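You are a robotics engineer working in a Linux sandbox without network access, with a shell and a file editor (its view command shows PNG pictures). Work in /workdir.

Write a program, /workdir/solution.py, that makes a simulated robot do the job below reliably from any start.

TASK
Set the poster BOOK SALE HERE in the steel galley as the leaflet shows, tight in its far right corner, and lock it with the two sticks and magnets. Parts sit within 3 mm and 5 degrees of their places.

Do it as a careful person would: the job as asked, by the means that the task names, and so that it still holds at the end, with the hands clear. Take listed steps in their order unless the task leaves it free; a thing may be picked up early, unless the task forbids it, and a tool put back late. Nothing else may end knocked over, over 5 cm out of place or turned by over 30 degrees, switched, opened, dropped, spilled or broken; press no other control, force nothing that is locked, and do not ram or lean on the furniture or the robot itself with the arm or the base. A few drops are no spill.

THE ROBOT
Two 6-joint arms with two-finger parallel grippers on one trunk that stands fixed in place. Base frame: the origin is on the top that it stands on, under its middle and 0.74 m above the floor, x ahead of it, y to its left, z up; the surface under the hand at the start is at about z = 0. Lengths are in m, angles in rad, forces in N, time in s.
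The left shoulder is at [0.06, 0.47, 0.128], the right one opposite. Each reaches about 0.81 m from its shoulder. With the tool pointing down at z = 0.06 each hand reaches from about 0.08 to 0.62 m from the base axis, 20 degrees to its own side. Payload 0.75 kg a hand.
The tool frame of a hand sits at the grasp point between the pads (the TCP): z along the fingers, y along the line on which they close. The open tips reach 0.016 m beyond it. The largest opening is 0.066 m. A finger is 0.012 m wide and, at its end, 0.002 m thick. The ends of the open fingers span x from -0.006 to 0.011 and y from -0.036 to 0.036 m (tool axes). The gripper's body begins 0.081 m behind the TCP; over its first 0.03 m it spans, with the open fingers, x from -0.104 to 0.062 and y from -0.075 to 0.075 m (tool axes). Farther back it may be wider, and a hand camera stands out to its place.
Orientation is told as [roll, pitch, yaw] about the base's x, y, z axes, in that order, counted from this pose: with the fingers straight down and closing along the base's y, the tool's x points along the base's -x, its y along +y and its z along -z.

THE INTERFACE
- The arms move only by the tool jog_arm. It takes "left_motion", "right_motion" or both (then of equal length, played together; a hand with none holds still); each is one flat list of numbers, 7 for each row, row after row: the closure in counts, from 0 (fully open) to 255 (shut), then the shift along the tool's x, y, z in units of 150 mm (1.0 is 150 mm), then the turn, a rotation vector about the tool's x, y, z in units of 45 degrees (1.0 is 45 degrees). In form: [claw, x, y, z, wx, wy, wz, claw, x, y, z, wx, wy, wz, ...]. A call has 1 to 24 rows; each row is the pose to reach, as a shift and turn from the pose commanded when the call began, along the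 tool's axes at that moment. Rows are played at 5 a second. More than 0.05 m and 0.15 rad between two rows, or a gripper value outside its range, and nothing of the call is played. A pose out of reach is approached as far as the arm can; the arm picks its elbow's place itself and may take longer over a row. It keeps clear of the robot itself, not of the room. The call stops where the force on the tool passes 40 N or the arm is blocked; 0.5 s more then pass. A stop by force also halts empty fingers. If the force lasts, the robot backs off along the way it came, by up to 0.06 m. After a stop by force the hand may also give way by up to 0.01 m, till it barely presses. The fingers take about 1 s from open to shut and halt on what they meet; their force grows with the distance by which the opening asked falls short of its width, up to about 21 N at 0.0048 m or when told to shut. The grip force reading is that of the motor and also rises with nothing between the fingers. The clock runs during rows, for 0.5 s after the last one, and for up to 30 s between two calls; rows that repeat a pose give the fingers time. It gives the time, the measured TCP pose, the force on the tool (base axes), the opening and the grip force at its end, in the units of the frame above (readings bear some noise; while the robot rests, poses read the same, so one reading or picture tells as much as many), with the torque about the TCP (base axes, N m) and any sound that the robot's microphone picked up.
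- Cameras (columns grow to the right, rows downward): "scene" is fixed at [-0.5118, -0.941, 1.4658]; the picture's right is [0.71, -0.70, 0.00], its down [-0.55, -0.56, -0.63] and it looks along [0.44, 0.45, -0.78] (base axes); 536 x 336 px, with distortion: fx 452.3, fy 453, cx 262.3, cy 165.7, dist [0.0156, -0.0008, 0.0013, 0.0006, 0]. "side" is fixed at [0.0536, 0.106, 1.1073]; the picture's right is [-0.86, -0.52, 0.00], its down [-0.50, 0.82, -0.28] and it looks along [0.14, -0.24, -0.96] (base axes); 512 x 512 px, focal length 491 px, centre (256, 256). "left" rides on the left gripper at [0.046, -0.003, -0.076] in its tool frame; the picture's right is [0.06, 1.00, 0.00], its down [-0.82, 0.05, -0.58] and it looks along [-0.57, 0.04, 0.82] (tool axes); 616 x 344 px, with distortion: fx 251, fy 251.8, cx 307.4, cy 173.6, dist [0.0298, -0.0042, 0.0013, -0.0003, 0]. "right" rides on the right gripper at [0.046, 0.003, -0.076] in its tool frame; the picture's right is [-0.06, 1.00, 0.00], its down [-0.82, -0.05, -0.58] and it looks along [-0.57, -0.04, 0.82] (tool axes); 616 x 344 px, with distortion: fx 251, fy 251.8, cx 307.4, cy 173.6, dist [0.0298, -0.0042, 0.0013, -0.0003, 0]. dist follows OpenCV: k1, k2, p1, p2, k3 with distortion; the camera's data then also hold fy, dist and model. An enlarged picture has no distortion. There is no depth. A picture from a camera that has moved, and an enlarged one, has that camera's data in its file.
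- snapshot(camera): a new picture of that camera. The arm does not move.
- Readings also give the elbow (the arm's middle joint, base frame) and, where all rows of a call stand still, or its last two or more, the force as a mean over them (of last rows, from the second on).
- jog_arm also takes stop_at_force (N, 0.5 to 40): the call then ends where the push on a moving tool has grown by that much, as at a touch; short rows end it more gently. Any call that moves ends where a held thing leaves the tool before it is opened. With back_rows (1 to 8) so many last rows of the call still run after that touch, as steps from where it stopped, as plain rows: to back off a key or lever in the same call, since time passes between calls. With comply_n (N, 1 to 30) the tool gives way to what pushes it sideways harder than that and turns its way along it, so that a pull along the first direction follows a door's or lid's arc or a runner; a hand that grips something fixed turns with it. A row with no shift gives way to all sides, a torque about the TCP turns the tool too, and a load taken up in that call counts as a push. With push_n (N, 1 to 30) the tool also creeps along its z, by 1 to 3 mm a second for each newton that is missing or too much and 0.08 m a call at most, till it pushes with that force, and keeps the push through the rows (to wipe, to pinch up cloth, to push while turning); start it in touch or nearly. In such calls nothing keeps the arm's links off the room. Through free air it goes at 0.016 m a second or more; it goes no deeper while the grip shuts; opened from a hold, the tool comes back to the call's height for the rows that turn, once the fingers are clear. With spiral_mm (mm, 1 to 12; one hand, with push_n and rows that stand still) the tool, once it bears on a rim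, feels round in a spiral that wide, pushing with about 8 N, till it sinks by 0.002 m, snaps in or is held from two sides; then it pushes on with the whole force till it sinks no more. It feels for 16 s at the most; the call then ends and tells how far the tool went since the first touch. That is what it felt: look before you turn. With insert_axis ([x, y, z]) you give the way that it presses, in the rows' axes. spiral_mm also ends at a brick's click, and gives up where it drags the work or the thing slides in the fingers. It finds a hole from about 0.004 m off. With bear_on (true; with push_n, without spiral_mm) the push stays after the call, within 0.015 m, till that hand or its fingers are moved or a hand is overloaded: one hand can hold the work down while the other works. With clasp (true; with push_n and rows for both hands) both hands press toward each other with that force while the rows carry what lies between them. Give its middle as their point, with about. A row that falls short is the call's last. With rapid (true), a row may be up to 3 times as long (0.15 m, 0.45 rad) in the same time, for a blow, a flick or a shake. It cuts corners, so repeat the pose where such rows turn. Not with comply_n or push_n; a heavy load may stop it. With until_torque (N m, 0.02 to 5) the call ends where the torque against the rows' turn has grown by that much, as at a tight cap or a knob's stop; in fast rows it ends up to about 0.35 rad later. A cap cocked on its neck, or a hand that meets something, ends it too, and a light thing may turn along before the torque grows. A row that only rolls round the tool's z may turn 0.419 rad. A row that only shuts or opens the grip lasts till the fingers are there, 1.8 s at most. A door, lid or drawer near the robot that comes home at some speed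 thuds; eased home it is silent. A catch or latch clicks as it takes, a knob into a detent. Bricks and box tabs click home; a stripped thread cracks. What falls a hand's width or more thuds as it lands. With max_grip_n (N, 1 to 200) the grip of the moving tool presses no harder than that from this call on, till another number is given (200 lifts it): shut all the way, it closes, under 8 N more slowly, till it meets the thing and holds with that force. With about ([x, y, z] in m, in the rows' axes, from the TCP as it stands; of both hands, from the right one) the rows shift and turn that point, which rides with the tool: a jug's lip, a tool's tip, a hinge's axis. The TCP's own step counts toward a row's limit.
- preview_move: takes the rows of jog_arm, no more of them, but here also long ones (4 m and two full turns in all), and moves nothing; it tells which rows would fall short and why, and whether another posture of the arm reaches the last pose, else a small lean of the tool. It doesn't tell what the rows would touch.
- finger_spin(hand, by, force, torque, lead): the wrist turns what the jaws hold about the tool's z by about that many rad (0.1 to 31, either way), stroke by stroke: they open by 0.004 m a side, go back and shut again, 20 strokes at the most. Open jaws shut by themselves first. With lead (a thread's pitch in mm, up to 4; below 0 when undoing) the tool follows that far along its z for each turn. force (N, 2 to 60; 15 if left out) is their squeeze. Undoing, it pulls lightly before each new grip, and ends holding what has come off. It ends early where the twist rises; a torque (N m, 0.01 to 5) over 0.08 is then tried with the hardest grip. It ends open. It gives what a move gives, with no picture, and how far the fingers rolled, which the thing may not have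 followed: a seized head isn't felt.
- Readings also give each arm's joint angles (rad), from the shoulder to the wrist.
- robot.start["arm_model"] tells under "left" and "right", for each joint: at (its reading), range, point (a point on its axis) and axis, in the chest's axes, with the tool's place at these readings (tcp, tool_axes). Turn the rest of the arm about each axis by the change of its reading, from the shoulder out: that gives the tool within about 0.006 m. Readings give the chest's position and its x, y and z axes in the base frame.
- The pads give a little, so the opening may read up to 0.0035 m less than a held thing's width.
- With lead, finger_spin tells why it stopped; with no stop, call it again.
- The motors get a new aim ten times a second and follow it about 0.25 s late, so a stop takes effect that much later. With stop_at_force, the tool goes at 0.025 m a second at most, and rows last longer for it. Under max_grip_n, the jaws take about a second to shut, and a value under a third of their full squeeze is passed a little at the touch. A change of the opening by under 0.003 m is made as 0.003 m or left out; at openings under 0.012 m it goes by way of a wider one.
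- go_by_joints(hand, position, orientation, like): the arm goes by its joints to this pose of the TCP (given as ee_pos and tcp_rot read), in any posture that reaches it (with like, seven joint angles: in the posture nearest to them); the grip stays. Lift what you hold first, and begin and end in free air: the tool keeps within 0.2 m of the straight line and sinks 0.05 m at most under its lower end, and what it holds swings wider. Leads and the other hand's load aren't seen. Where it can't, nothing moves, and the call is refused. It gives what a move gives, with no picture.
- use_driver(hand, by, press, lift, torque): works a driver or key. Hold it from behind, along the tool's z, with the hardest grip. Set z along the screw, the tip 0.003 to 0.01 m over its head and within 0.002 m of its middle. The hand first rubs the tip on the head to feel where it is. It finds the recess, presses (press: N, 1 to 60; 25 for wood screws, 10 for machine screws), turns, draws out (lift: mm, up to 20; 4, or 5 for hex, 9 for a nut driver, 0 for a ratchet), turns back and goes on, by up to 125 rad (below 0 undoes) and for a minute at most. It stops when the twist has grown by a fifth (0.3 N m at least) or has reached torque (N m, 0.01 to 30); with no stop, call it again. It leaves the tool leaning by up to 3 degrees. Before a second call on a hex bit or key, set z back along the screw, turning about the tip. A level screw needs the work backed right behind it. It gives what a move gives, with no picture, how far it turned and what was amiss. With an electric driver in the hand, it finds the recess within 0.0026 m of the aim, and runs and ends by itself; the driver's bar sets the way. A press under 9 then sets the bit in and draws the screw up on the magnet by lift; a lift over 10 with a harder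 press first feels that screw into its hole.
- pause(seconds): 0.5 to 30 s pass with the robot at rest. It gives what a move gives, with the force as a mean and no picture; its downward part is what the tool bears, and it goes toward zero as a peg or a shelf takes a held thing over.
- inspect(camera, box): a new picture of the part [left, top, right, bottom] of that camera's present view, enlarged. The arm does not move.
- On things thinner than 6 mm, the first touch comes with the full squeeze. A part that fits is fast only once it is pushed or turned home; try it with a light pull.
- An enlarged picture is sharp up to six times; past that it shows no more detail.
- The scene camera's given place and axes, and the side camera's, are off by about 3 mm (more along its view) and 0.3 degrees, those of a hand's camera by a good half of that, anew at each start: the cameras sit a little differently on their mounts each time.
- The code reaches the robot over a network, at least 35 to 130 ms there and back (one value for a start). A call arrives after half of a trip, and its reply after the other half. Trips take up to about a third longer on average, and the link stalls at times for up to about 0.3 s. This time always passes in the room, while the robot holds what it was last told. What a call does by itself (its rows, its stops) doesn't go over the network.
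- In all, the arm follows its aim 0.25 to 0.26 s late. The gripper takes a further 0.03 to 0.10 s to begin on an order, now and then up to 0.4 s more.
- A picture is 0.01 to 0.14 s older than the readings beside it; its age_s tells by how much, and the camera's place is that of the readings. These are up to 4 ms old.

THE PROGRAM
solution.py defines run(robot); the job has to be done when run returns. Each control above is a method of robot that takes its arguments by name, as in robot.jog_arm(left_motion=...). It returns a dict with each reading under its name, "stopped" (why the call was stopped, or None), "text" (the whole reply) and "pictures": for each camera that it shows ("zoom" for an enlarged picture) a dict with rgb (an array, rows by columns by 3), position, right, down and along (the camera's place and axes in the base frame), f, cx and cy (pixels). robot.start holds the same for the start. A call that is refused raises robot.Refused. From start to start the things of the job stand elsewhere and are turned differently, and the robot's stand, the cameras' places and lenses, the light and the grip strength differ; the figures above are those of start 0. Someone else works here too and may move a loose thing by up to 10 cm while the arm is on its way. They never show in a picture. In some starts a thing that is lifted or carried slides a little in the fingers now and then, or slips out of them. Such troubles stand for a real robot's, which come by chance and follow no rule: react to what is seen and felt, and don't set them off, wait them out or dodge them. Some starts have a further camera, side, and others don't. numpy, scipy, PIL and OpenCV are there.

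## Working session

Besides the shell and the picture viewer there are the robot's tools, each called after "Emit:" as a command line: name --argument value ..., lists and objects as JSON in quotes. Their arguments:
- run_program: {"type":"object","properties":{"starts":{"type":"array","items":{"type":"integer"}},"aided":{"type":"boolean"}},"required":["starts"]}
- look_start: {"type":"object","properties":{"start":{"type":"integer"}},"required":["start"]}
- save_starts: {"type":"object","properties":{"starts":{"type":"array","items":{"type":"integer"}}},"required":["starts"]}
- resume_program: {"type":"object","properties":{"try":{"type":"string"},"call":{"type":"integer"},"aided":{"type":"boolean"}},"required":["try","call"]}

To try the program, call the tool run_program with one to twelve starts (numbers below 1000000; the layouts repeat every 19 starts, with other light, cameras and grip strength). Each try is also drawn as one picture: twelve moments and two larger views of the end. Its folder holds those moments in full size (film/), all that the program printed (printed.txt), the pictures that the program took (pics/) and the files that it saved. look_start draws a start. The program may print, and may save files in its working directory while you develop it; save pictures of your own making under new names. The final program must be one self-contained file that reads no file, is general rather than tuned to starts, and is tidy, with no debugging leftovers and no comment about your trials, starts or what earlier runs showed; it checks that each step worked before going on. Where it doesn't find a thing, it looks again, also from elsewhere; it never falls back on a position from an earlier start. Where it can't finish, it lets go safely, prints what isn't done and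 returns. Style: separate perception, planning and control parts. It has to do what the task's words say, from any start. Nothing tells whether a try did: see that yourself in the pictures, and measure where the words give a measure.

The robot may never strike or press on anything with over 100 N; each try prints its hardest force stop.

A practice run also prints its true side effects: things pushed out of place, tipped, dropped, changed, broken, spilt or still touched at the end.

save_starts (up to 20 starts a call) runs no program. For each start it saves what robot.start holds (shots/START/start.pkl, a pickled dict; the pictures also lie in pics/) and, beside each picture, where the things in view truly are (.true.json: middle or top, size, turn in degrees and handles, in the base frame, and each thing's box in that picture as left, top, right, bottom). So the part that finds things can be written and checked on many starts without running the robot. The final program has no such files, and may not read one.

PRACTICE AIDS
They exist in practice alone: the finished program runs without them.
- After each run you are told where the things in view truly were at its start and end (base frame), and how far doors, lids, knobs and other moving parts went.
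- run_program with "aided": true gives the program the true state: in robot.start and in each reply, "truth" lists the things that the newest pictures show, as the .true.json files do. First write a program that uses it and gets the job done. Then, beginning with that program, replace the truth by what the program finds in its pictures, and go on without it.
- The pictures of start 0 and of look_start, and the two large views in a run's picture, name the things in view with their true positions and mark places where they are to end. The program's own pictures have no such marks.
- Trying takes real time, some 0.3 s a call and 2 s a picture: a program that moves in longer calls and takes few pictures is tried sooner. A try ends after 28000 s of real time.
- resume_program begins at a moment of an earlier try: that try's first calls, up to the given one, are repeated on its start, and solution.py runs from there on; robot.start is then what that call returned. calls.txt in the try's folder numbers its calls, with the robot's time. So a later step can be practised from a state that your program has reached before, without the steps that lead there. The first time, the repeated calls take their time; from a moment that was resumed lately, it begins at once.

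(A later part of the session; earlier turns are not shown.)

```bash
cd /workdir; cat src/1_geometry.py; cat src/3_shapes.py
```

```text
"""Sets the poster BOOK SALE HERE in the galley and locks it with the sticks and magnets.

Perception fits models of the galley and the parts to the hand cameras' pictures. Planning picks
grasps, routes and pushes. Control drives the soft arms. The job ties them together: it looks, does
the first step of the leaflet that is not yet right, and looks again.

Poses are 4 x 4 matrices in the base frame; lengths are in m, tables of sizes in mm.
"""
import heapq
import itertools
import re
from collections import Counter
from dataclasses import dataclass
from types import SimpleNamespace

import cv2
import numpy as np
from scipy.linalg import block_diag
from scipy.spatial.transform import Rotation

cv2.setNumThreads(1)

# ======================================================================================
# Geometry
# ======================================================================================

MM = 1e-3
DEG = np.pi / 180
EX, EY, EZ = np.eye(3)
TOOL_DOWN = np.diag([-1.0, 1.0, -1.0])
norm = np.linalg.norm


def expm(w):
    return cv2.Rodrigues(np.asarray(w, float))[0]


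def logm(R):
    return Rotation.from_matrix(R).as_rotvec()


def unit(v):
    return v / np.maximum(norm(v, axis=-1, keepdims=True), 1e-12)


def orthonormal(R):
    u, _, v = np.linalg.svd(R)
    return u @ v


def frame(R=np.eye(3), p=(0, 0, 0)):
    T = np.eye(4)
    T[:3, :3], T[:3, 3] = R, p
    return T


def planar(p, yaw):
    return frame(expm(yaw * EZ), p)


def inv(T):
    return frame(T[:3, :3].T, -T[:3, :3].T @ T[:3, 3])


def apply(T, points):
    return np.asarray(points) @ T[:3, :3].T + T[:3, 3]


def shifted(T, shift):
    return frame(T[:3, :3], T[:3, 3] + shift)


def moved(T, change):
    """T shifted by change[:3] and turned about its own origin by change[3:]."""
    return frame(expm(change[3:]) @ T[:3, :3], T[:3, 3] + change[:3])


def offset(A, B):
    """The change that moves B onto A."""
    return np.r_[A[:3, 3] - B[:3, 3], logm(A[:3, :3] @ B[:3, :3].T)]


def yaw_of(T):
    return np.arctan2(T[1, 0] - T[0, 1], T[0, 0] + T[1, 1])


def tilt_of(T):
    return np.arccos(np.clip(T[2, 2], -1, 1))


def turn_about(axis, a, b):
    """The angle about the axis that turns a toward b."""
    return np.arctan2(np.linalg.det([axis, a, b]), a @ b - (a @ axis) * (b @ axis))


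def turn_toward(a, b, angle=np.pi):
    """The least rotation that turns direction a onto b, or by that angle toward it."""
    axis = np.cross(a, b)
    return expm(min(np.arctan2(norm(axis), a @ b), angle) * (unit(axis) if norm(axis) > 1e-9 else EX))


def spread(xy, z, tilt, yaw):
    """Covariance of a pose, from standard deviations in mm and degrees."""
    return np.diag(np.array([xy * MM, xy * MM, z * MM, tilt * DEG, tilt * DEG, yaw * DEG]) ** 2)


def box_corners(box):
    return np.array(list(itertools.product(*np.transpose(box))))


def box_surface(box, step):
    ticks = [np.linspace(lo, hi, int(np.ceil((hi - lo) / step)) + 1) for lo, hi in np.transpose(box)]
    points = np.array(list(itertools.product(*ticks)))
    return points[((points == box[0]) | (points == box[1])).any(1)]


class ArmModel:
    """An arm's kinematics, with what has been learnt of how its true pose differs from its readings."""

    JOINTS = [0, 1, 3, 4, 5, 6]

    def __init__(self, hand, start):
        model = start["arm_model"][hand]
        chest = frame(orthonormal(np.transpose(start["chest axes"])), start["chest position"])
        self.hand = hand
        self.side = 1 if hand == "left" else -1
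        self.zero = np.array(model["at"])[self.JOINTS]
        self.limits = np.array(model["range"])[self.JOINTS]
        self.points = apply(chest, np.array(model["point"])[self.JOINTS])
        self.axes = unit(np.array(model["axis"])[self.JOINTS]) @ chest[:3, :3].T
        self.tool = chest @ frame(orthonormal(np.transpose(model["tool_axes"])), model["tcp"])
        self.wrist = apply(inv(self.tool), self.points[4])
        self.shoulder = self.points[1]
        self.errors = np.zeros(12)  # of each joint's reading: offsets, then gains
        self.local_fix = np.eye(4)  # what the latest picture added to that
        self.read_mount = self.mount = None  # the camera in the tool frame: as given, as measured

    def chain(self, q):
        """The tool's pose, and each joint's axis and a point on it."""
        T, axes, points = np.eye(4), [], []
        for axis, point, angle in zip(self.axes, self.points, q - self.zero):
            axes.append(T[:3, :3] @ axis)
            points.append(apply(T, point))
            R = expm(axis * angle)
            T = T @ frame(R, point - R @ point)
        return T @ self.tool, np.array(axes), np.array(points)

    def pose(self, q):
        return self.chain(q)[0]

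    def jacobian(self, q, point):
        _, axes, points = self.chain(q)
        return np.vstack([np.cross(axes, point - points).T, axes.T])

    def stretch(self, T):
        return norm(apply(T, self.wrist) - self.shoulder)

    def solve(self, T):
        """Joint angles for a pose, elbow up and wrist bent down; None if it is too far."""
        a, p = self.axes, self.points
        upper, fore = p[1] - p[2], p[4] - p[2]
        target = apply(T, self.wrist) - p[1]
        cosine = (upper @ upper + fore @ fore - target @ target) / (2 * norm(upper) * norm(fore))
        if abs(cosine) >= 1:
            return None
        d = np.zeros(6)
        d[0] = turn_about(a[0], p[4] - p[1], target)
        bend = turn_about(a[2], upper, fore)
        d[2] = np.sign(bend) * np.arccos(cosine) - bend
        waist, elbow = expm(a[0] * d[0]), expm(a[2] * d[2])
        d[1] = turn_about(a[1], elbow @ fore - upper, waist.T @ target)
        rest = (waist @ expm(a[1] * d[1]) @ elbow).T @ T[:3, :3] @ self.tool[:3, :3].T
        d[4] = np.arccos(np.clip(a[3] @ rest @ a[5], -1, 1)) - turn_about(a[4], a[3], a[5])
        pitch = expm(a[4] * d[4])
        d[3] = turn_about(a[3], pitch @ a[5], rest @ a[5])
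        d[5] = turn_about(a[5], a[4], (expm(a[3] * d[3]) @ pitch).T @ rest @ a[4])
        return (self.zero + d + np.pi) % (2 * np.pi) - np.pi

    def true_angles(self, q):
        return q + self.errors[:6] + self.errors[6:] * (q - self.zero)

    def true_pose(self, q):
        return self.local_fix @ self.pose(self.true_angles(q))

    def readings_for(self, T):
        """The joint readings at which the tool truly is at T, or None."""
        q = self.solve(inv(self.local_fix) @ T)
        if q is None:
            return None
        return self.zero + (q - self.zero - self.errors[:6]) / (1 + self.errors[6:])

# Materials, and their shares of red, green and blue.
TABLE, BOARD, WOOD, INK, STEEL, BLUE, YELLOW, RED, BROWN = range(9)
CHROMA = np.array([[.388, .342, .270], [.280, .383, .337], [.405, .349, .246], [.330, .337, .333], [.313, .338, .349],
                   [.200, .317, .483], [.464, .395, .141], [.630, .195, .175], [.445, .311, .244]])

SKIN = 2.5 * MM


def glyph_rings(letter):
    return [np.array([p.split(",") for p in ring.split()], float) for ring in GLYPHS[letter].split("/")]


def paint(rings, cell, half):
    """Filled rings as a square picture of 2 half + 1 cells; rows run along y."""
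    size = 4 * (2 * half + 1)
    image = np.zeros((size, size), np.uint8)
    cv2.fillPoly(image, [((ring / cell * 4 + size / 2 - 0.5) * 16).round().astype(np.int32) for ring in rings], 255,
                 shift=4)
    return cv2.resize(image, None, fx=0.25, fy=0.25, interpolation=cv2.INTER_AREA).astype(np.float32) / 255


class Shape:
    """A rigid thing made of boxes, with sample points along its edges.

    An edge sample is a point, the edge's direction and the normals of the two faces that meet there.
    The core is a set of points that lie SKIN deep under the surface; ups are the directions that can
    point up while it rests on level ground.
    """

    def __init__(self, material, boxes, letter=None, has_edge=lambda point, axis: True, sole=None):
        self.material, self.letter = material, letter
        self.boxes = self.solids = np.array(boxes, float) * MM
        self.faces = [(box, material) for box in self.boxes]
        self.ups = np.vstack([np.eye(3), -np.eye(3)])
        edges = [e for box in self.boxes for e in self._box_edges(box) if has_edge(e[0] / MM, e[1])]
        relief = []
        if letter:
            top = self.boxes[0, 1, 2]
            relief = [e for ring in glyph_rings(letter) for e in self._relief_edges(ring * MM, top, top + 3 * MM)]
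            self.solids = self.boxes + [[0, 0, 0], [0, 0, 3 * MM]]
            self.stencil = paint(glyph_rings(letter), 0.25, 80) > 0.5
        if sole:
            self.faces.append((np.array(sole) * MM, STEEL))
            self.solids = np.array([(self.faces[-1][0][0], self.boxes[0, 1]), *self.boxes[1:]])
        self.edges = np.array(edges + relief)
        self.is_ink = np.arange(len(self.edges)) >= len(edges)
        self.corners = np.vstack([box_corners(box) for box in self.solids])
        self.size = np.ptp(self.corners, axis=0)
        self.core = np.vstack([box_surface(box + [[SKIN], [-SKIN]], 6 * MM) for box in self.solids
                               if (box[1] - box[0]).min() > 2 * SKIN] or [self.corners])
        self.is_bar = len(boxes) == 1 and 0.1 < self.size[0] < 0.2

    def inked(self, xy):
        column, row = np.clip(xy / (0.25 * MM) + 80.5, 0, 160).astype(int)
        return self.stencil[row, column]

    @staticmethod
    def _box_edges(box):
        for a in range(3):
            b, c = (a + 1) % 3, (a + 2) % 3
            count = max(2, int((box[1, a] - box[0, a]) / (3 * MM)))
            count = min(count, 12 + count // 3)
            for i, j, share in itertools.product((0, 1), (0, 1), (np.arange(count) + 0.8) / (count + 0.6)):
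                point = box[0] + share * (box[1] - box[0])
                point[b], point[c] = box[i, b], box[j, c]
                yield point, np.eye(3)[a], (2 * i - 1) * np.eye(3)[b], (2 * j - 1) * np.eye(3)[c]

    @staticmethod
    def _relief_edges(ring, foot, top):
        ring = np.vstack([ring, ring[:1]])
        run = np.r_[0, np.cumsum(norm(np.diff(ring, axis=0), axis=1))]

        def at(s):
            return np.array([np.interp(s % run[-1], run, ring[:, 0]), np.interp(s % run[-1], run, ring[:, 1]), 0])

        for s in np.arange(MM, run[-1], 2 * MM):
            along = at(s + MM) - at(s - MM)
            if norm(along) > 1.93 * MM:
                outward = np.cross(unit(along), EZ)
                yield at(s) + foot * EZ, unit(along), -EZ, outward
                yield at(s) + top * EZ, unit(along), EZ, outward


def bar(material, length, width, height):
    half = np.array([length, width, height]) / 2
    return Shape(material, [(-half, half)])


# Parts have their origin in their middle and z up; a letter's top is toward y, and the fingers close along y.
SHAPES = {letter: Shape(WOOD, [((-15, -21, -11.5), (15, 21, 8.5))], letter) for letter in GLYPHS}
SHAPES["strip"] = bar(BROWN, 120, 8, 16)
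SHAPES["side stick"] = bar(BLUE, 140, 20, 16)
SHAPES["foot stick"] = bar(YELLOW, 118, 20, 16)
SHAPES["magnet"] = Shape(RED, [((-20, -11, -12), (20, 11, -2)), ((-14.5, -3.7, -2), (14.5, 3.7, 13.6))],
                         has_edge=lambda point, axis: abs(point[0]) > 15 or abs(point[1]) > 4 or point[2] > 0,
                         sole=((-20, -11, -14), (20, 11, -12)))
SHAPES["magnet"].ups = unit(np.array([EZ, EY, -EY, EX, -EX, (0, 16, -7), (0, -16, -7)]))

# The galley has its origin on its floor in the far right corner, the board in the middle of its top.
WIDTH, DEPTH, WALL, WALL_HEIGHT = 192, 212, 4, 16
BOARD_Z, FLOOR_Z = 9 * MM, 13 * MM


def galley_has_edge(point, axis):
    if point[2] > 0.1:
        return True
    return point[2] > -0.1 and axis[2] == 0 and point[0] < 0.1 and -0.1 < point[1] < WIDTH + 0.1


GALLEY = Shape(STEEL, [((0, -WALL, 0), (WALL, WIDTH + WALL, WALL_HEIGHT)), ((-DEPTH, -WALL, 0), (0, 0, WALL_HEIGHT)),
                       ((-DEPTH, WIDTH, 0), (0, WIDTH + WALL, WALL_HEIGHT)),
                       ((-DEPTH, -WALL, -4), (WALL, WIDTH + WALL, 0))], has_edge=galley_has_edge)
CHOCKS = Shape(WOOD, [((x, y, -4), (x + dx, y + dy, 2)) for x, y, dx, dy in (
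    (WALL, -WALL - 8, 8, 34), (WALL, WIDTH + WALL - 26, 8, 34), (WALL - 26, -WALL - 8, 26, 8),
    (WALL - 26, WIDTH + WALL, 26, 8), (-DEPTH - 8, -WALL - 8, 8, 34), (-DEPTH - 8, WIDTH + WALL - 26, 8, 34),
    (-DEPTH, -WALL - 8, 26, 8), (-DEPTH, WIDTH + WALL, 26, 8))])
BOARD_SHAPE = Shape(BOARD, [((-150, -421, -1), (150, 421, 0))], has_edge=lambda point, axis: point[2] > -0.1)
BOARD_FROM_GALLEY = frame(p=np.array([-79, WIDTH / 2, -4]) * MM)
LEAFLET_GAP, LEAFLET_LEAN = 20 * MM, 30 * DEG  # how far behind the board a leaflet stands, and how it leans back

# The hand, in the tool frame. A finger is three convex pieces, with y counted outward from its pad.
FULL_GAP = 66 * MM
FINGERTIP = np.array([3.3, 0, 16]) * MM
FINGER_SECTIONS = [((-1.7, 8.4), (0, 1.6), 16), ((-18.6, 21), (4.3, 23.5), -33), ((-23, 22.5), (5, 24.5), -39),
                   ((-27, 30), (5.5, 25.5), -47), ((-27, 30), (6, 26), -55), ((-20, 22), (6, 26), -62),
                   ((-20, 22), (6, 26), -73)]
FINGER_RINGS = np.array([[(x, y, z) for x in xs for y in ys] for xs, ys, z in FINGER_SECTIONS]) * MM
HAND_BOXES = np.array([((-25, -75, -111), (31, 75, -73)), ((-110, -28, -160), (0, 28, -81)),
                       ((30, -14, -100), (62, 14, -66)), ((-45, -45, -220), (45, 45, -111))]) * MM

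# The robot's own fixed parts, as upright cylinders: x, y, radius, height.
COLUMNS = np.array([(0, 0, 47, 90), (0, 0, 28, 1200), (60, 470, 110, 30), (60, -470, 110, 30),
                    (60, 470, 92, 260), (60, -470, 92, 260)]) * MM


def on_both_fingers(points, gap):
    return [(points + gap / 2 * EY) * [1, side, 1] for side in (1, -1)]


class Body:
    """A shape at a pose; cov is that pose's covariance."""

    def __init__(self, kind, T, cov=None, shape=None):
        self.kind, self.T, self.cov = kind, T, cov
        self.shape = shape or SHAPES[kind]
        self.score = 0.0  # the share of its edges that the latest picture showed where expected
        self.belief = 0.0  # the evidence for this pose against one that looks much the same
        self.sharpest = 0.0  # the sharpness of the best picture that has shown it

    @property
    def centre(self):
        return self.T[:3, 3]

    def corners(self):
        return apply(self.T, self.shape.corners)

    def distance(self, points):
        """The least distance from the points to the body, the galley's floor aside; below zero inside it."""
        local, least = apply(inv(self.T), points), np.inf
        for box in self.shape.solids[self.shape.solids[:, 1, 2] > 0 if self.kind == "galley" else ...]:
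            beyond = np.maximum(box[0] - local, local - box[1])
            least = (norm(np.maximum(beyond, 0), axis=1) + np.minimum(beyond.max(1), 0)).min(initial=least)
        return least

    @property
    def up(self):
        """Of the shape's directions that can point up, the one that most nearly does."""
        return self.shape.ups[(self.shape.ups @ self.T[2, :3]).argmax()]

    @property
    def is_tumbled(self):
        return self.up[2] < 0.9

    def squared(self):
        """The pose turned the least so that the body rests on one of its faces."""
        return frame(turn_toward(self.T[:3, :3] @ self.up, EZ) @ self.T[:3, :3], self.centre)

    def adopt(self, other):
        self.T, self.cov, self.score = other.T, other.cov, other.score
```

```bash
cd /workdir; cat src/4_vision.py
```

```text
# ======================================================================================
# Perception: one picture
# ======================================================================================

def camera_pose(picture):
    axes = np.array([picture["right"], picture["down"], picture["along"]]).T
    return frame(orthonormal(axes), picture["position"])


def classify(rgb):
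    """Which pixels have the colour of which material."""
    r, g, b = np.moveaxis((rgb + 3) / (rgb + 3).sum(-1, keepdims=True), -1, 0)
    grey = (np.abs(g - (r + b) / 2) < 0.035) & (r - b < 0.07) & (b - r < 0.09)
    green = (g - r > 0.05) & (g - b > 0.015)
    return {STEEL: grey & ~green, BOARD: green, INK: grey,
            WOOD: (r - b > 0.085) & (r - g < 0.15) & (b > 0.16),
            RED: (r - g > 0.2) & (g - b < 0.035),
            BROWN: (g < 0.326) & (r - g > 0.07) & (r - g < 0.3) & (g - b > 0.025),
            BLUE: b - r > 0.18,
            YELLOW: (b < 0.175) & (r - g < 0.14) & (g - b > 0.18)}


class View:
    """A hand camera's picture, its pose T, and the part of it that the fingers leave free."""

    def __init__(self, picture, mount, gap):
        self.rgb = cv2.GaussianBlur(picture["rgb"].astype(np.float32), (0, 0), 0.7)
        self.focal = np.array([picture["f"], picture.get("fy", picture["f"])])
        self.centre = np.array([picture["cx"], picture["cy"]]) - 0.5
        self.distortion = np.array(picture.get("dist", np.zeros(5)), float)
        self.size = np.array(self.rgb.shape[1::-1])
        self.T = mount
        self.free = np.ones(self.rgb.shape[:2], np.uint8)
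        for rings in on_both_fingers(FINGER_RINGS, gap):
            for i in range(len(rings) - 1):
                hull = self.outline(rings[i:i + 2].reshape(-1, 3))
                cv2.fillConvexPoly(self.free, hull, 0)
                cv2.polylines(self.free, [hull], True, 0, 6 if i == 0 else 16)

    @property
    def eye(self):
        return self.T[:3, 3]

    def project(self, points):
        local = (np.asarray(points) - self.eye) @ self.T[:3, :3]
        depth = np.maximum(local[..., 2], 1e-3)
        x, y = np.clip(local[..., 0] / depth, -2.5, 2.5), np.clip(local[..., 1] / depth, -2.5, 2.5)
        k1, k2, p1, p2 = self.distortion[:4]
        r2 = x * x + y * y
        k = 1 + r2 * (k1 + r2 * k2)
        return np.stack([x * k + 2 * p1 * x * y + p2 * (r2 + 2 * x * x),
                         y * k + 2 * p2 * x * y + p1 * (r2 + 2 * y * y)], -1) * self.focal + self.centre

    def on_level(self, pixels, z):
        """Where the rays through these pixels meet the height z."""
        K = np.array([[self.focal[0], 0, self.centre[0]], [0, self.focal[1], self.centre[1]], [0, 0, 1]])
        xy = cv2.undistortPoints(np.asarray(pixels, float).reshape(-1, 1, 2), K, self.distortion).reshape(-1, 2)
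        rays = np.c_[xy, np.ones(len(xy))] @ self.T[:3, :3].T
        return self.eye + rays * (z - self.eye[2]) / np.minimum(rays[:, 2:], -1e-3)

    def sample(self, pixels):
        pixels = pixels.astype(np.float32)
        return cv2.remap(self.rgb, pixels[..., 0], pixels[..., 1], cv2.INTER_LINEAR)

    def sees(self, pixels, margin=3):
        inside = ((pixels >= margin) & (pixels < self.size - 1 - margin)).all(-1)
        index = np.where(inside[..., None], pixels + 0.5, 0).astype(int)
        return inside & (self.free[index[..., 1], index[..., 0]] > 0)

    def pixels_per_mm(self, point):
        return self.focal[0] * MM / norm(point - self.eye)

    def outline(self, points):
        return cv2.convexHull(self.project(points).round().astype(np.int32))

    def silhouette(self, bodies):
        mask = np.zeros_like(self.free)
        for body in bodies:
            for corners in body.corners().reshape(-1, 8, 3):
                if ((corners - self.eye) @ self.T[:3, 2]).min() > 0.02:
                    cv2.fillConvexPoly(mask, self.outline(corners), 1)
        return mask

    def share_seen(self, body, others=()):
        """How much of the body's upper half lies in the picture, hidden neither by the fingers nor by others."""
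        points = apply(body.T, body.shape.edges[::5, 0])
        points = points[points[:, 2] > points[:, 2].min() + 0.4 * np.ptp(points[:, 2])]
        seen = self.sees(self.project(points))
        reach = 1 - 3 * MM / norm(points - self.eye, axis=1)
        return np.mean(seen & (cast_rays(self.eye, points, others)[0] > reach)) if seen.any() else 0.0

    def sharpness(self, point):
        """Pixels per mm on a level surface, in its most foreshortened direction."""
        return self.pixels_per_mm(point) * max(unit(self.eye - point)[2], 0.05)

    def colour_share(self, body, others):
        """How much of what should show of the body has the colour that it should."""
        points = apply(body.T, body.shape.core)
        pixels = self.project(points)
        far, material, _ = cast_rays(self.eye, points, [body])
        seen = self.sees(pixels) & (far < cast_rays(self.eye, points, others)[0]) & (material != STEEL)
        colours = classify(self.sample(pixels[None])[0])
        return sum((colours[each] & seen & (material == each)).sum() for each in colours) / max(seen.sum(), 1)

    def from_above(self, z, cell, region=(-0.04, 0.64, -0.68, 0.68)):
        """The picture laid out on the height z: points, their colours, and which of them are seen."""
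        x, y = np.meshgrid(np.arange(*region[:2], cell), np.arange(*region[2:], cell), indexing="ij")
        points = np.stack([x, y, np.full_like(x, z)], -1)
        pixels, rays = self.project(points), unit(points - self.eye)
        seen = self.sees(pixels, 1) & (rays @ self.T[:3, 2] > 0.2) & (rays[..., 2] < -0.5)
        return points, self.sample(pixels), seen


def cast_rays(eye, points, bodies):
    """The first box on each ray: how far it is (1 at the point), its material, and the z of its face's normal."""
    rays = (points - eye).astype(np.float32)
    far, material, up = np.full(len(rays), 9.0), np.full(len(rays), TABLE), np.ones(len(rays))
    for body in bodies:
        R = body.T[:3, :3]
        origin, local = (eye - body.centre) @ R, (rays @ R.astype(np.float32)).T
        inverse = 1 / np.where(np.abs(local) < 1e-9, 1e-9, local)
        for (low, high), colour in body.shape.faces:
            a, b = (low - origin)[:, None] * inverse, (high - origin)[:, None] * inverse
            entries = np.minimum(a, b)
            entry = entries.max(0)
            hit = np.flatnonzero((entry < np.maximum(a, b).min(0)) & (entry < far) & (entry > 0))
            axis = entries[:, hit].argmax(0)
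            far[hit], material[hit] = entry[hit], colour
            up[hit] = -np.sign(inverse[axis, hit]) * R[2, axis]
        for rise in np.array([3, 2, 1, 0.1]) * MM if body.shape.letter else ():
            entry = (body.shape.boxes[0, 1, 2] + rise - origin[2]) * inverse[2]
            hit = (entry < far) & (entry > 0) & body.shape.inked(origin[:2, None] + entry * local[:2])
            far[hit], material[hit] = entry[hit], INK
    return far, material, up


def expected_edges(view, bodies, others):
    """The bodies' edge samples that should show, with the material and facing inside and outside of each."""
    columns = []
    for i, body in enumerate(bodies):
        edges = body.shape.edges @ body.T[:3, :3].T
        edges[:, 0] += body.centre
        facing = np.einsum("nij,nj->ni", edges[:, 2:], unit(view.eye - edges[:, 0]))
        rim = (facing[:, 0] > 0) != (facing[:, 1] > 0)
        k = np.where(body.shape.is_ink, rim, facing.max(1) > 0.03) & view.sees(view.project(edges[:, 0]))
        columns.append((np.full(k.sum(), i), edges[k], rim[k], body.shape.is_ink[k]))
    owner, edges, rim, ink = (np.concatenate(column) for column in zip(*columns))
    points = edges[:, 0]
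    outward = unit(np.cross(points - view.eye, edges[:, 1]))
    outward *= np.where((outward * (edges[:, 2] + edges[:, 3])).sum(1) < 0, -1, 1)[:, None]
    distance = norm(points - view.eye, axis=1)
    step = np.clip(1.8 * distance / view.focal[0], 0.5 * MM, 1.5 * MM)
    beside = np.vstack([points - step[:, None] * outward, points + step[:, None] * outward])
    far, material, up = (a.reshape(2, -1) for a in cast_rays(view.eye, beside, [*bodies, *others]))
    depth = (far - 1) * distance
    own = np.array([body.shape.material for body in bodies])[owner]
    flush = (material[0] == material[1]) & (np.abs(up[0] - up[1]) < 0.5) & (np.abs(depth[0] - depth[1]) < 5 * MM)
    k = (depth.max(0) > -2 * step - MM) & (material[0] == np.where(ink, INK, own))
    k &= np.where((material == INK).any(0), (material == WOOD).any(0), True)
    k &= ~(flush & (rim | (up[0] > 0.5)))
    points, pixels = points[k], view.project(points[k])
    along = unit(view.project(points + 1e-4 * edges[k, 1]) - pixels)
    across = np.c_[-along[:, 1], along[:, 0]]
    across *= np.sign((across * (view.project(points + 1e-4 * outward[k]) - pixels)).sum(1))[:, None]
    lengthwise = np.array([body.T[:3, 0] for body in bodies])[owner[k]]
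    return SimpleNamespace(owner=owner[k], points=points, pixels=pixels, along=along, across=across,
                           material=material[:, k], up=up[:, k], is_end=np.abs((lengthwise * edges[k, 1]).sum(1)) < 0.5)


def match_edges(view, edges, reach):
    """For each expected edge, the four likeliest steps of colour across it: their distances and weights."""
    steps = np.arange(-int(reach) - 3, int(reach) + 4)
    line = edges.pixels[:, None] + steps[None, :, None] * edges.across[:, None]
    rgb = np.mean([view.sample(line + side * edges.along[:, None]) for side in (-1.3, 0, 1.3)], 0) + 4
    seen = view.sees(line, 1)
    light = rgb.sum(2)
    chroma = rgb / light[..., None]
    inner, outer = CHROMA[edges.material]
    change = chroma[:, 4:] - chroma[:, :-4]
    toward = (change * unit(outer - inner)[:, None]).sum(2)
    by_colour = np.clip(toward / (0.35 * norm(outer - inner, axis=1)[:, None] + 0.004), 0, 1)
    by_colour *= toward > 0.6 * norm(change, axis=2)

    # Where both sides have much the same colour, the brightness tells: tops are brighter than sides, and ink is dark.
    same, ink, up = edges.material[0] == edges.material[1], edges.material == INK, edges.up
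    plain = same | np.isin(edges.material, (WOOD, TABLE)).all(0)
    sign = np.where(np.abs(up[0] - up[1]) > 0.5, np.sign(up[1] - up[0]), -1 * (same & (up[0] > 0.5)))
    sign = np.where(ink.any(0), 1.0 * ink[0] - ink[1], sign * (same | ~plain) * (edges.material[0] != RED))[:, None]
    brighter = (light[:, 4:] - light[:, :-4]) / (light[:, 4:] + light[:, :-4])
    brighter = np.where(sign == 0, np.abs(brighter), sign * brighter)
    stray = np.maximum(norm(chroma[:, 4:] - outer[:, None], axis=2) * ~ink[1, :, None],
                       norm(chroma[:, :-4] - inner[:, None], axis=2) * ~ink[0, :, None])
    allowed = 0.05 + 0.35 * norm(np.where(ink[0, :, None], outer, inner) - 1 / 3, axis=1)[:, None]
    by_light = np.clip(brighter / np.where(plain, 0.06, 0.15)[:, None], 0, 1) * np.clip(2 - 1.3 * stray / allowed, 0, 1)
    by_light *= (plain | np.isin(edges.material, (WOOD, INK, BROWN)).all(0))[:, None]
    by_colour *= ~(plain | ink.any(0))[:, None]

    fitting = np.maximum(by_light, by_colour) * (seen[:, :-4] & seen[:, 4:])
    slope = norm(rgb[:, 3:-1] - rgb[:, 1:-3], axis=2)
    before, here, after = slope[:, :-2], slope[:, 1:-1], slope[:, 2:]
    weight = ((here >= before) & (here > after)) * fitting[:, 1:-1] * here / (here + 10)
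    fraction = np.clip(0.5 * (before - after) / np.minimum(before - 2 * here + after, -1e-6), -1, 1)
    best = np.argsort(-weight, axis=1)[:, :4]
    return (np.take_along_axis(steps[3:-3] + fraction, best, 1), np.take_along_axis(weight, best, 1),
            np.where(plain, 0.5, 1.0))


def fit(view, bodies, others, reaches, prior=None, means=None):
    """Moves the camera and the bodies onto the picture's edges, searching so many pixels far in turn.

    prior is the joint covariance of the camera's and the bodies' poses about their means; without
    it the camera stays. Gives the joint covariance after the fit, and for each body how many edge
    samples show, what share of them was found, and how many of those lie at its ends.
    """
    things = [view, *bodies]
    means = means or [thing.T for thing in things]
    if prior is None:
        prior = block_diag(1e-14 * np.eye(6), *[body.cov for body in bodies])
    information = stiffness = np.linalg.inv(prior)
    count = found = ends = np.zeros(len(bodies))
    for reach in reaches:
        edges = expected_edges(view, bodies, others)
        if len(edges.owner) == 0:
            break
        distances, weights, trust = match_edges(view, edges, reach)
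        slope = np.stack([((view.project(edges.points + 1e-5 * axis) - edges.pixels) * edges.across).sum(1) / 1e-5
                          for axis in np.eye(3)], 1)
        J = np.zeros((len(slope), len(prior)))
        J[:, :6] = -np.c_[slope, np.cross(edges.points - view.eye, slope)]
        for i, body in enumerate(bodies):
            k = edges.owner == i
            J[k, 6 * i + 6:6 * i + 12] = np.c_[slope[k], np.cross(edges.points[k] - body.centre, slope[k])]
        pull = stiffness @ np.concatenate([offset(thing.T, mean) for thing, mean in zip(things, means)])
        change = np.zeros(len(prior))
        for width in np.geomspace(max(reach / 2, 0.8), max(reach / 8, 0.6), 6):
            likely = weights * np.exp(-0.5 * ((distances - (J @ change)[:, None]) / width) ** 2)
            total = likely.sum(1)
            weight = trust * total / (total + 0.1) / (1 + 0.25 * width ** 2)
            information = stiffness + (J.T * weight) @ J
            aim = (likely * distances).sum(1) / np.maximum(total, 1e-9)
            change = np.linalg.solve(information, J.T @ (weight * aim) - pull)
        for thing, part in zip(things, change.reshape(-1, 6)):
            thing.T = moved(thing.T, part)
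        hit = (np.minimum(2 * weights, 1) * np.exp(-0.5 * (distances - (J @ change)[:, None]) ** 2)).max(1)
        count, found, ends = (np.bincount(edges.owner, trust * w, len(bodies)) for w in (1, hit, hit * edges.is_end))
    cov = np.linalg.inv(information)
    return SimpleNamespace(cov=cov, covs=[cov[i:i + 6, i:i + 6] for i in range(6, len(cov), 6)],
                           count=count, score=found / np.maximum(count, 1e-9), ends=ends)


def measure_mount(views):
    """The shift of the camera in the tool frame that puts the open fingers' outlines where they show."""
    back = np.arange(2, 28, 2.0)[:, None]
    outer, inner = np.array([0.196, 0.458, -1]), np.array([-0.344, 0.092, -1])
    points = np.vstack([[7.36, 5.27, 16] + back * outer, [-1.68, 0, 16] + back * inner]) * MM
    directions = np.repeat([outer, inner], len(back), 0)
    is_outer = np.tile(np.arange(len(points)) < len(back), 2)
    steps, shifts = np.arange(-14, 14.1, 0.25), []
    for view, gap in views:
        at = np.vstack(on_both_fingers(points, gap))
        pixels = view.project(at)
        along = unit(view.project(np.vstack(on_both_fingers(points + 1e-4 * directions, gap))) - pixels)
        across = np.c_[-along[:, 1], along[:, 0]]
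        across *= np.where(is_outer, -np.sign(across[:, 1]), -np.sign(across[:, 0] * at[:, 1]))[:, None]
        light = view.sample(pixels[:, None] + steps[None, :, None] * across[:, None]).sum(2)
        rise = np.maximum(light[:, 4:] - light[:, :-4], 0)
        contrast = rise / (light[:, 4:] + light[:, :-4] + 30)
        near = rise ** 2 * (np.abs(np.arange(rise.shape[1]) - contrast.argmax(1)[:, None]) <= 8)
        distance = near @ steps[2:-2] / np.maximum(near.sum(1), 1e-9)
        J = np.stack([((view.project(at - 1e-5 * axis) - pixels) * across).sum(1) / 1e-5 for axis in np.eye(3)], 1)
        weight = clear = 1.0 * (contrast.max(1) > 0.1)
        for _ in range(10):
            shift = np.linalg.solve((J.T * weight) @ J + 1e4 * np.eye(3), J.T @ (weight * distance))
            weight = clear / (1 + ((distance - J @ shift) / 0.5) ** 2)
        shifts.append(shift)
    return np.median(shifts, 0)


def find_galley(views):
    """The rough pose of the grey tray on the green board, and how well it fits there."""
    cell, evidence = 4 * MM, 0.0
    for view in views:
        points, rgb, seen = view.from_above(FLOOR_Z + 4 * MM, cell)
        colours = classify(rgb)
        evidence = evidence + seen * (1.0 * colours[STEEL] - colours[BOARD])
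    evidence = np.clip(evidence, -1, 1).astype(np.float32)
    grid = np.stack(np.meshgrid(*[np.arange(-42, 43) * cell] * 2, indexing="ij"), -1)
    half = np.array([DEPTH + WALL, WIDTH + 2 * WALL]) * MM / 2
    best = (-np.inf, None)
    for yaw in np.arange(-21, 22, 3) * DEG:
        outside = (np.abs(grid @ expm(yaw * EZ)[:2, :2]) - half).max(-1)
        pattern = np.where(outside < 0, 1.0, -2.0 * (outside < 24 * MM)).astype(np.float32)
        match = cv2.GaussianBlur(cv2.filter2D(evidence, -1, pattern, borderType=cv2.BORDER_CONSTANT), (0, 0), 1)
        i, j = np.unravel_index(match.argmax(), match.shape)
        if match[i, j] > best[0]:
            corner = frame(p=[half[0] - WALL * MM, WALL * MM - half[1], 0])
            best = (match[i, j], planar([*points[i, j, :2], FLOOR_Z], yaw) @ corner)
    return best[1], best[0] / np.abs(pattern).sum()


class LetterReader:
    """Reads a block's letter by correlation with every letter at every turn."""

    CELL, HALF, TURNS = 1.5, 17, 36

    def __init__(self):
        face = [np.array([(-14.5, -20.5), (14.5, -20.5), (14.5, 20.5), (-14.5, 20.5)])]
        self.turns = np.arange(self.TURNS) * 2 * np.pi / self.TURNS
        self.faces = np.array([self._paint(face, turn).ravel() for turn in self.turns])
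        letters = -np.array([[cv2.GaussianBlur(self._paint(glyph_rings(letter), turn), (0, 0), 0.7).ravel()
                              for letter in GLYPHS] for turn in self.turns])
        faces = self.faces[:, None]
        letters -= (letters * faces).sum(2, keepdims=True) / faces.sum(2, keepdims=True)
        self.letters = letters * faces / np.sqrt((letters ** 2 * faces).sum(2, keepdims=True))

    def _paint(self, rings, turn):
        return paint([ring @ expm(turn * EZ)[:2, :2].T for ring in rings], self.CELL, self.HALF)

    def read(self, view, block, slack):
        """(correlation, letter, pose), best first, for a block whose face lies within slack cells of this one's."""
        ticks = np.arange(-self.HALF - slack, self.HALF + slack + 1) * self.CELL * MM
        x, y = np.meshgrid(ticks, ticks)
        pixels = view.project(apply(block, np.stack([x, y, np.full_like(x, 10 * MM)], -1)))
        seen = view.sees(pixels, 1)
        if seen.sum() < 100:
            return []
        woodiness = view.sample(pixels) @ np.float32([1, 0, -0.6])
        woodiness = np.where(seen, woodiness - woodiness[seen].mean(), 0)
        side = 2 * self.HALF + 1
        windows = np.lib.stride_tricks.sliding_window_view(woodiness, (side, side)).reshape(-1, side * side)
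        area = self.faces.sum(1)
        energy = windows ** 2 @ self.faces.T - (windows @ self.faces.T) ** 2 / area + 40 * area
        match = (windows @ self.letters.reshape(-1, side * side).T).reshape(len(windows), self.TURNS, -1)
        match /= np.sqrt(energy)[..., None]
        readings = []
        for i, letter in enumerate(GLYPHS):
            best = match[..., i].max(0).argmax()
            for turn in (best, (best + self.TURNS // 2) % self.TURNS):
                window = match[:, turn, i].argmax()
                row, column = np.array(divmod(window, 2 * slack + 1)) - slack
                pose = block @ planar(np.array([column, row, 0]) * self.CELL * MM, self.turns[turn])
                readings.append((match[window, turn, i], letter, pose))
        return sorted(readings, key=lambda reading: -reading[0])

    def correlation(self, view, block):
        return max((match for match, letter, pose in self.read(view, block.T, 0)
                    if letter == block.kind and pose[:3, 0] @ block.T[:3, 0] > 0.99), default=0.0)


READER = LetterReader()


def fit_alone(view, body, others, within=4):
    """Fits one body, searching so many mm far, and notes its score; tells how much was found of its ends."""
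    scale = view.pixels_per_mm(body.centre)
    result = fit(view, [body], others, (3 + within * scale, 2 + within * scale / 2, 3))
    body.cov, body.score = result.covs[0], result.score[0]
    return result.ends[0]


def find_blocks(view, known, others):
    """The blocks with their letter up that are not among the known bodies."""
    points, rgb, seen = view.from_above(27 * MM, 2 * MM)
    colours = classify(rgb)
    ink, wood = ((colours[material] & seen).astype(np.uint8) for material in (INK, WOOD))
    ink &= 1 - cv2.morphologyEx(ink, cv2.MORPH_OPEN, np.ones((9, 9), np.uint8))
    disc = cv2.getStructuringElement(cv2.MORPH_ELLIPSE, (19, 19)).astype(np.float32)
    ink, wood = (cv2.filter2D(mask.astype(np.float32), -1, disc / disc.sum()) for mask in (ink, wood))
    blocky = np.minimum(ink, 1.5 * wood) + 0.3 * np.minimum(ink + wood, 1) * (ink > 0.1)
    blocky = cv2.GaussianBlur(blocky, (0, 0), 2)
    peaks = (blocky == cv2.dilate(blocky, np.ones((11, 11)))) & (blocky > 0.33) & seen
    found = []
    for point in points[peaks][np.argsort(-blocky[peaks])]:
        if any(body.shape.letter and norm((body.centre - point)[:2]) < 0.022 for body in known + found):
            continue
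        block = identify_block(view, point - 10 * MM * EZ, known + others + found)
        if block:
            found.append(block)
    return found


def identify_block(view, point, others):
    readings = READER.read(view, frame(p=point), 7)
    if not readings or readings[0][0] < 0.35:
        return None
    if readings[0][0] < 0.72:
        face = apply(readings[0][2], 10 * MM * EZ)
        for azimuth in np.arange(6) * np.pi / 3:
            R = expm(0.35 * np.array([np.cos(azimuth), np.sin(azimuth), 0]))
            readings += READER.read(view, frame(R, face - 10 * MM * R[:, 2]), 3)[:4]
        readings.sort(key=lambda reading: -reading[0])
    best, merit = None, 1.25
    for match, letter, pose in readings[:4]:
        if match < max(0.5, readings[0][0] - 0.12):
            break
        block = Body(letter, pose, spread(8, 10, 12, 8))
        fit_alone(view, block, others)
        match = READER.correlation(view, block)
        whole = view.share_seen(block, others) > 0.8 and view.colour_share(block, others) > 0.5
        if whole and min(match, block.score) > 0.55 and match + block.score > merit:
            best, merit = block, match + block.score
    return best


def slide_to_ends(view, body, others, within):
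    """Slides a bar along itself to where its colour is; tells whether it had to."""
    half, up = body.shape.size[0] / 2, np.abs(body.T[2, :3]).argmax()
    top = body.centre + body.T[:3, up] * np.sign(body.T[2, up]) * body.shape.size[up] / 2
    run = np.arange(-half - within, half + within, MM)
    points = top + run[:, None] * body.T[:3, 0]
    pixels = view.project(points)
    seen = view.sees(pixels, 1) & (cast_rays(view.eye, points, others)[0] > 0.98)
    seen &= (np.abs(run) < half) | (cast_rays(view.eye, points, [body])[0] > 8)
    weight = np.minimum(norm(np.gradient(pixels, axis=0), axis=1), 2)
    evidence = seen * weight * (2.0 * classify(view.sample(pixels[None])[0])[body.shape.material] - 1)
    covered = np.convolve(evidence, np.ones(round(2 * half / MM)), "valid")
    shifts = (np.arange(len(covered)) - len(covered) // 2) * MM
    best = (covered - 50 * np.abs(shifts)).argmax()
    if covered[best] < covered[len(covered) // 2] + 6:
        return False
    along = np.r_[body.T[:3, 0], 0, 0, 0]
    body.T, body.cov = shifted(body.T, shifts[best] * along[:3]), body.cov + np.outer(along, along) * (4 * MM) ** 2
    return True


def find_coloured(view, known, others):
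    """The strips, sticks and magnets that are not among the known bodies."""
    colours, found = classify(view.rgb), []
    unexplained = view.free & (1 - cv2.dilate(view.silhouette(known), np.ones((7, 7), np.uint8)))
    for kind in ("side stick", "foot stick", "strip", "magnet"):
        coloured = colours[SHAPES[kind].material] & (view.free > 0)
        mask = cv2.morphologyEx(coloured & unexplained, cv2.MORPH_OPEN, np.ones((3, 3), np.uint8))
        for points in patches(view, mask, kind):
            body = identify_patch(view, kind, points, coloured, known + others + found)
            if body and not any(other.kind == kind and overlap(other, body) for other in found):
                found.append(body)
    return found


def find_tumbled(view, letter, known):
    """A block that lies on its side or face, sought where edges show on what should be bare ground."""
    columns, rows = np.meshgrid(np.arange(1, view.size[0], 3), np.arange(1, view.size[1], 3))
    ground = view.on_level(np.c_[columns.ravel(), rows.ravel()], 0)
    _, material, up = cast_rays(view.eye, ground, known)
    label = np.where(np.isin(material, (TABLE, BOARD, STEEL)) & (up > 0.5), material + 1, 0)
    label[(norm(ground - view.eye, axis=1) > 0.33) | (np.hypot(ground[:, 0], np.abs(ground[:, 1]) - 0.47) < 0.1)] = 0
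    label = cv2.resize(label.reshape(rows.shape).astype(np.uint8), tuple(view.size), interpolation=cv2.INTER_NEAREST)
    label, square = label * view.free, np.ones((9, 9), np.uint8)
    bare = (cv2.erode(label, square) == cv2.dilate(label, square)) & (label > 0)
    slope = norm(np.gradient(view.rgb, axis=(0, 1)), axis=(0, 3)) / (norm(view.rgb, axis=2) + 40)
    edges = cv2.morphologyEx(((slope > 0.035) & bare).astype(np.uint8), cv2.MORPH_CLOSE, np.ones((13, 13), np.uint8))
    mask = np.zeros_like(edges)
    for contour in cv2.findContours(edges, cv2.RETR_EXTERNAL, cv2.CHAIN_APPROX_SIMPLE)[0]:
        cv2.fillConvexPoly(mask, cv2.convexHull(contour), 1)
    blocks = [identify_patch(view, letter, points, mask > 0, known) for points in patches(view, mask, letter)]
    return max(filter(None, blocks), key=lambda block: block.score, default=None)


def patches(view, mask, kind):
    """The mask's patches that are about as large as such a part, each as points at its height."""
    count, labels = cv2.connectedComponents(mask)
    for label in range(1, count):
        pixels = np.argwhere(labels == label)[:, ::-1]
        if len(pixels) >= 60:
            points = view.on_level(pixels[::1 + len(pixels) // 400], 17 * MM)
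            scale = view.pixels_per_mm(points.mean(0))
            if scale > 0.45 and 0.3 < len(pixels) * (MM / scale) ** 2 / np.prod(SHAPES[kind].size[:2]) < 8:
                yield points


def overlap(a, b):
    return (np.abs(apply(inv(a.T), b.centre)) < a.shape.size / 2 + [0, 4 * MM, 15 * MM]).all()


def identify_patch(view, kind, points, mask, others):
    """The part of that kind, lying any way, that best explains a patch; a block only with its letter not up."""
    shape, middle = SHAPES[kind], points.mean(0)
    direction = np.linalg.svd(points[:, :2] - middle[:2], full_matrices=False)[2][0]
    if shape.is_bar:
        ups, turns = [EZ, EY], [0]
    elif shape.letter:
        ups, turns = shape.ups[shape.ups[:, 2] < 0.9], np.arange(12) * np.pi / 6
    else:
        ups, turns = shape.ups, np.arange(6) * np.pi / 6
    around = cv2.circle(np.zeros_like(view.free), tuple(view.project(middle).astype(int).tolist()),
                        int(0.6 * shape.size.max() / MM * view.pixels_per_mm(middle)), 1, -1) > 0

    def agreement(body):
        drawn = (view.silhouette([body]) & view.free) > 0
        return (drawn & mask).sum() / max((drawn | (mask & around)).sum(), 1)

    guesses = []
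    for up, turn in itertools.product(ups, turns):
        R = expm((np.arctan2(direction[1], direction[0]) + turn) * EZ) @ turn_toward(up, EZ)
        bulk = R @ np.average(shape.boxes.mean(1), 0, np.prod(shape.boxes[:, 1] - shape.boxes[:, 0], 1))
        body = Body(kind, frame(R, middle - bulk), spread(8, 6, 6, 10))
        if shape.is_bar:
            slide_to_ends(view, body, others, 50 * MM)
        guesses.append(body)
    best, merit = None, 1.1
    for body in sorted(guesses, key=agreement, reverse=True)[:24 if shape.letter else 8]:
        fit_alone(view, body, others, 5)
        total = body.score + agreement(body) + 0.1 * (not body.is_tumbled)
        if shape.letter:
            total += view.colour_share(body, others) - 1
        if body.score > 0.45 and total > merit and view.share_seen(body, others) > (0.45 if shape.is_bar else 0.8):
            best, merit = body, total
    return best
```

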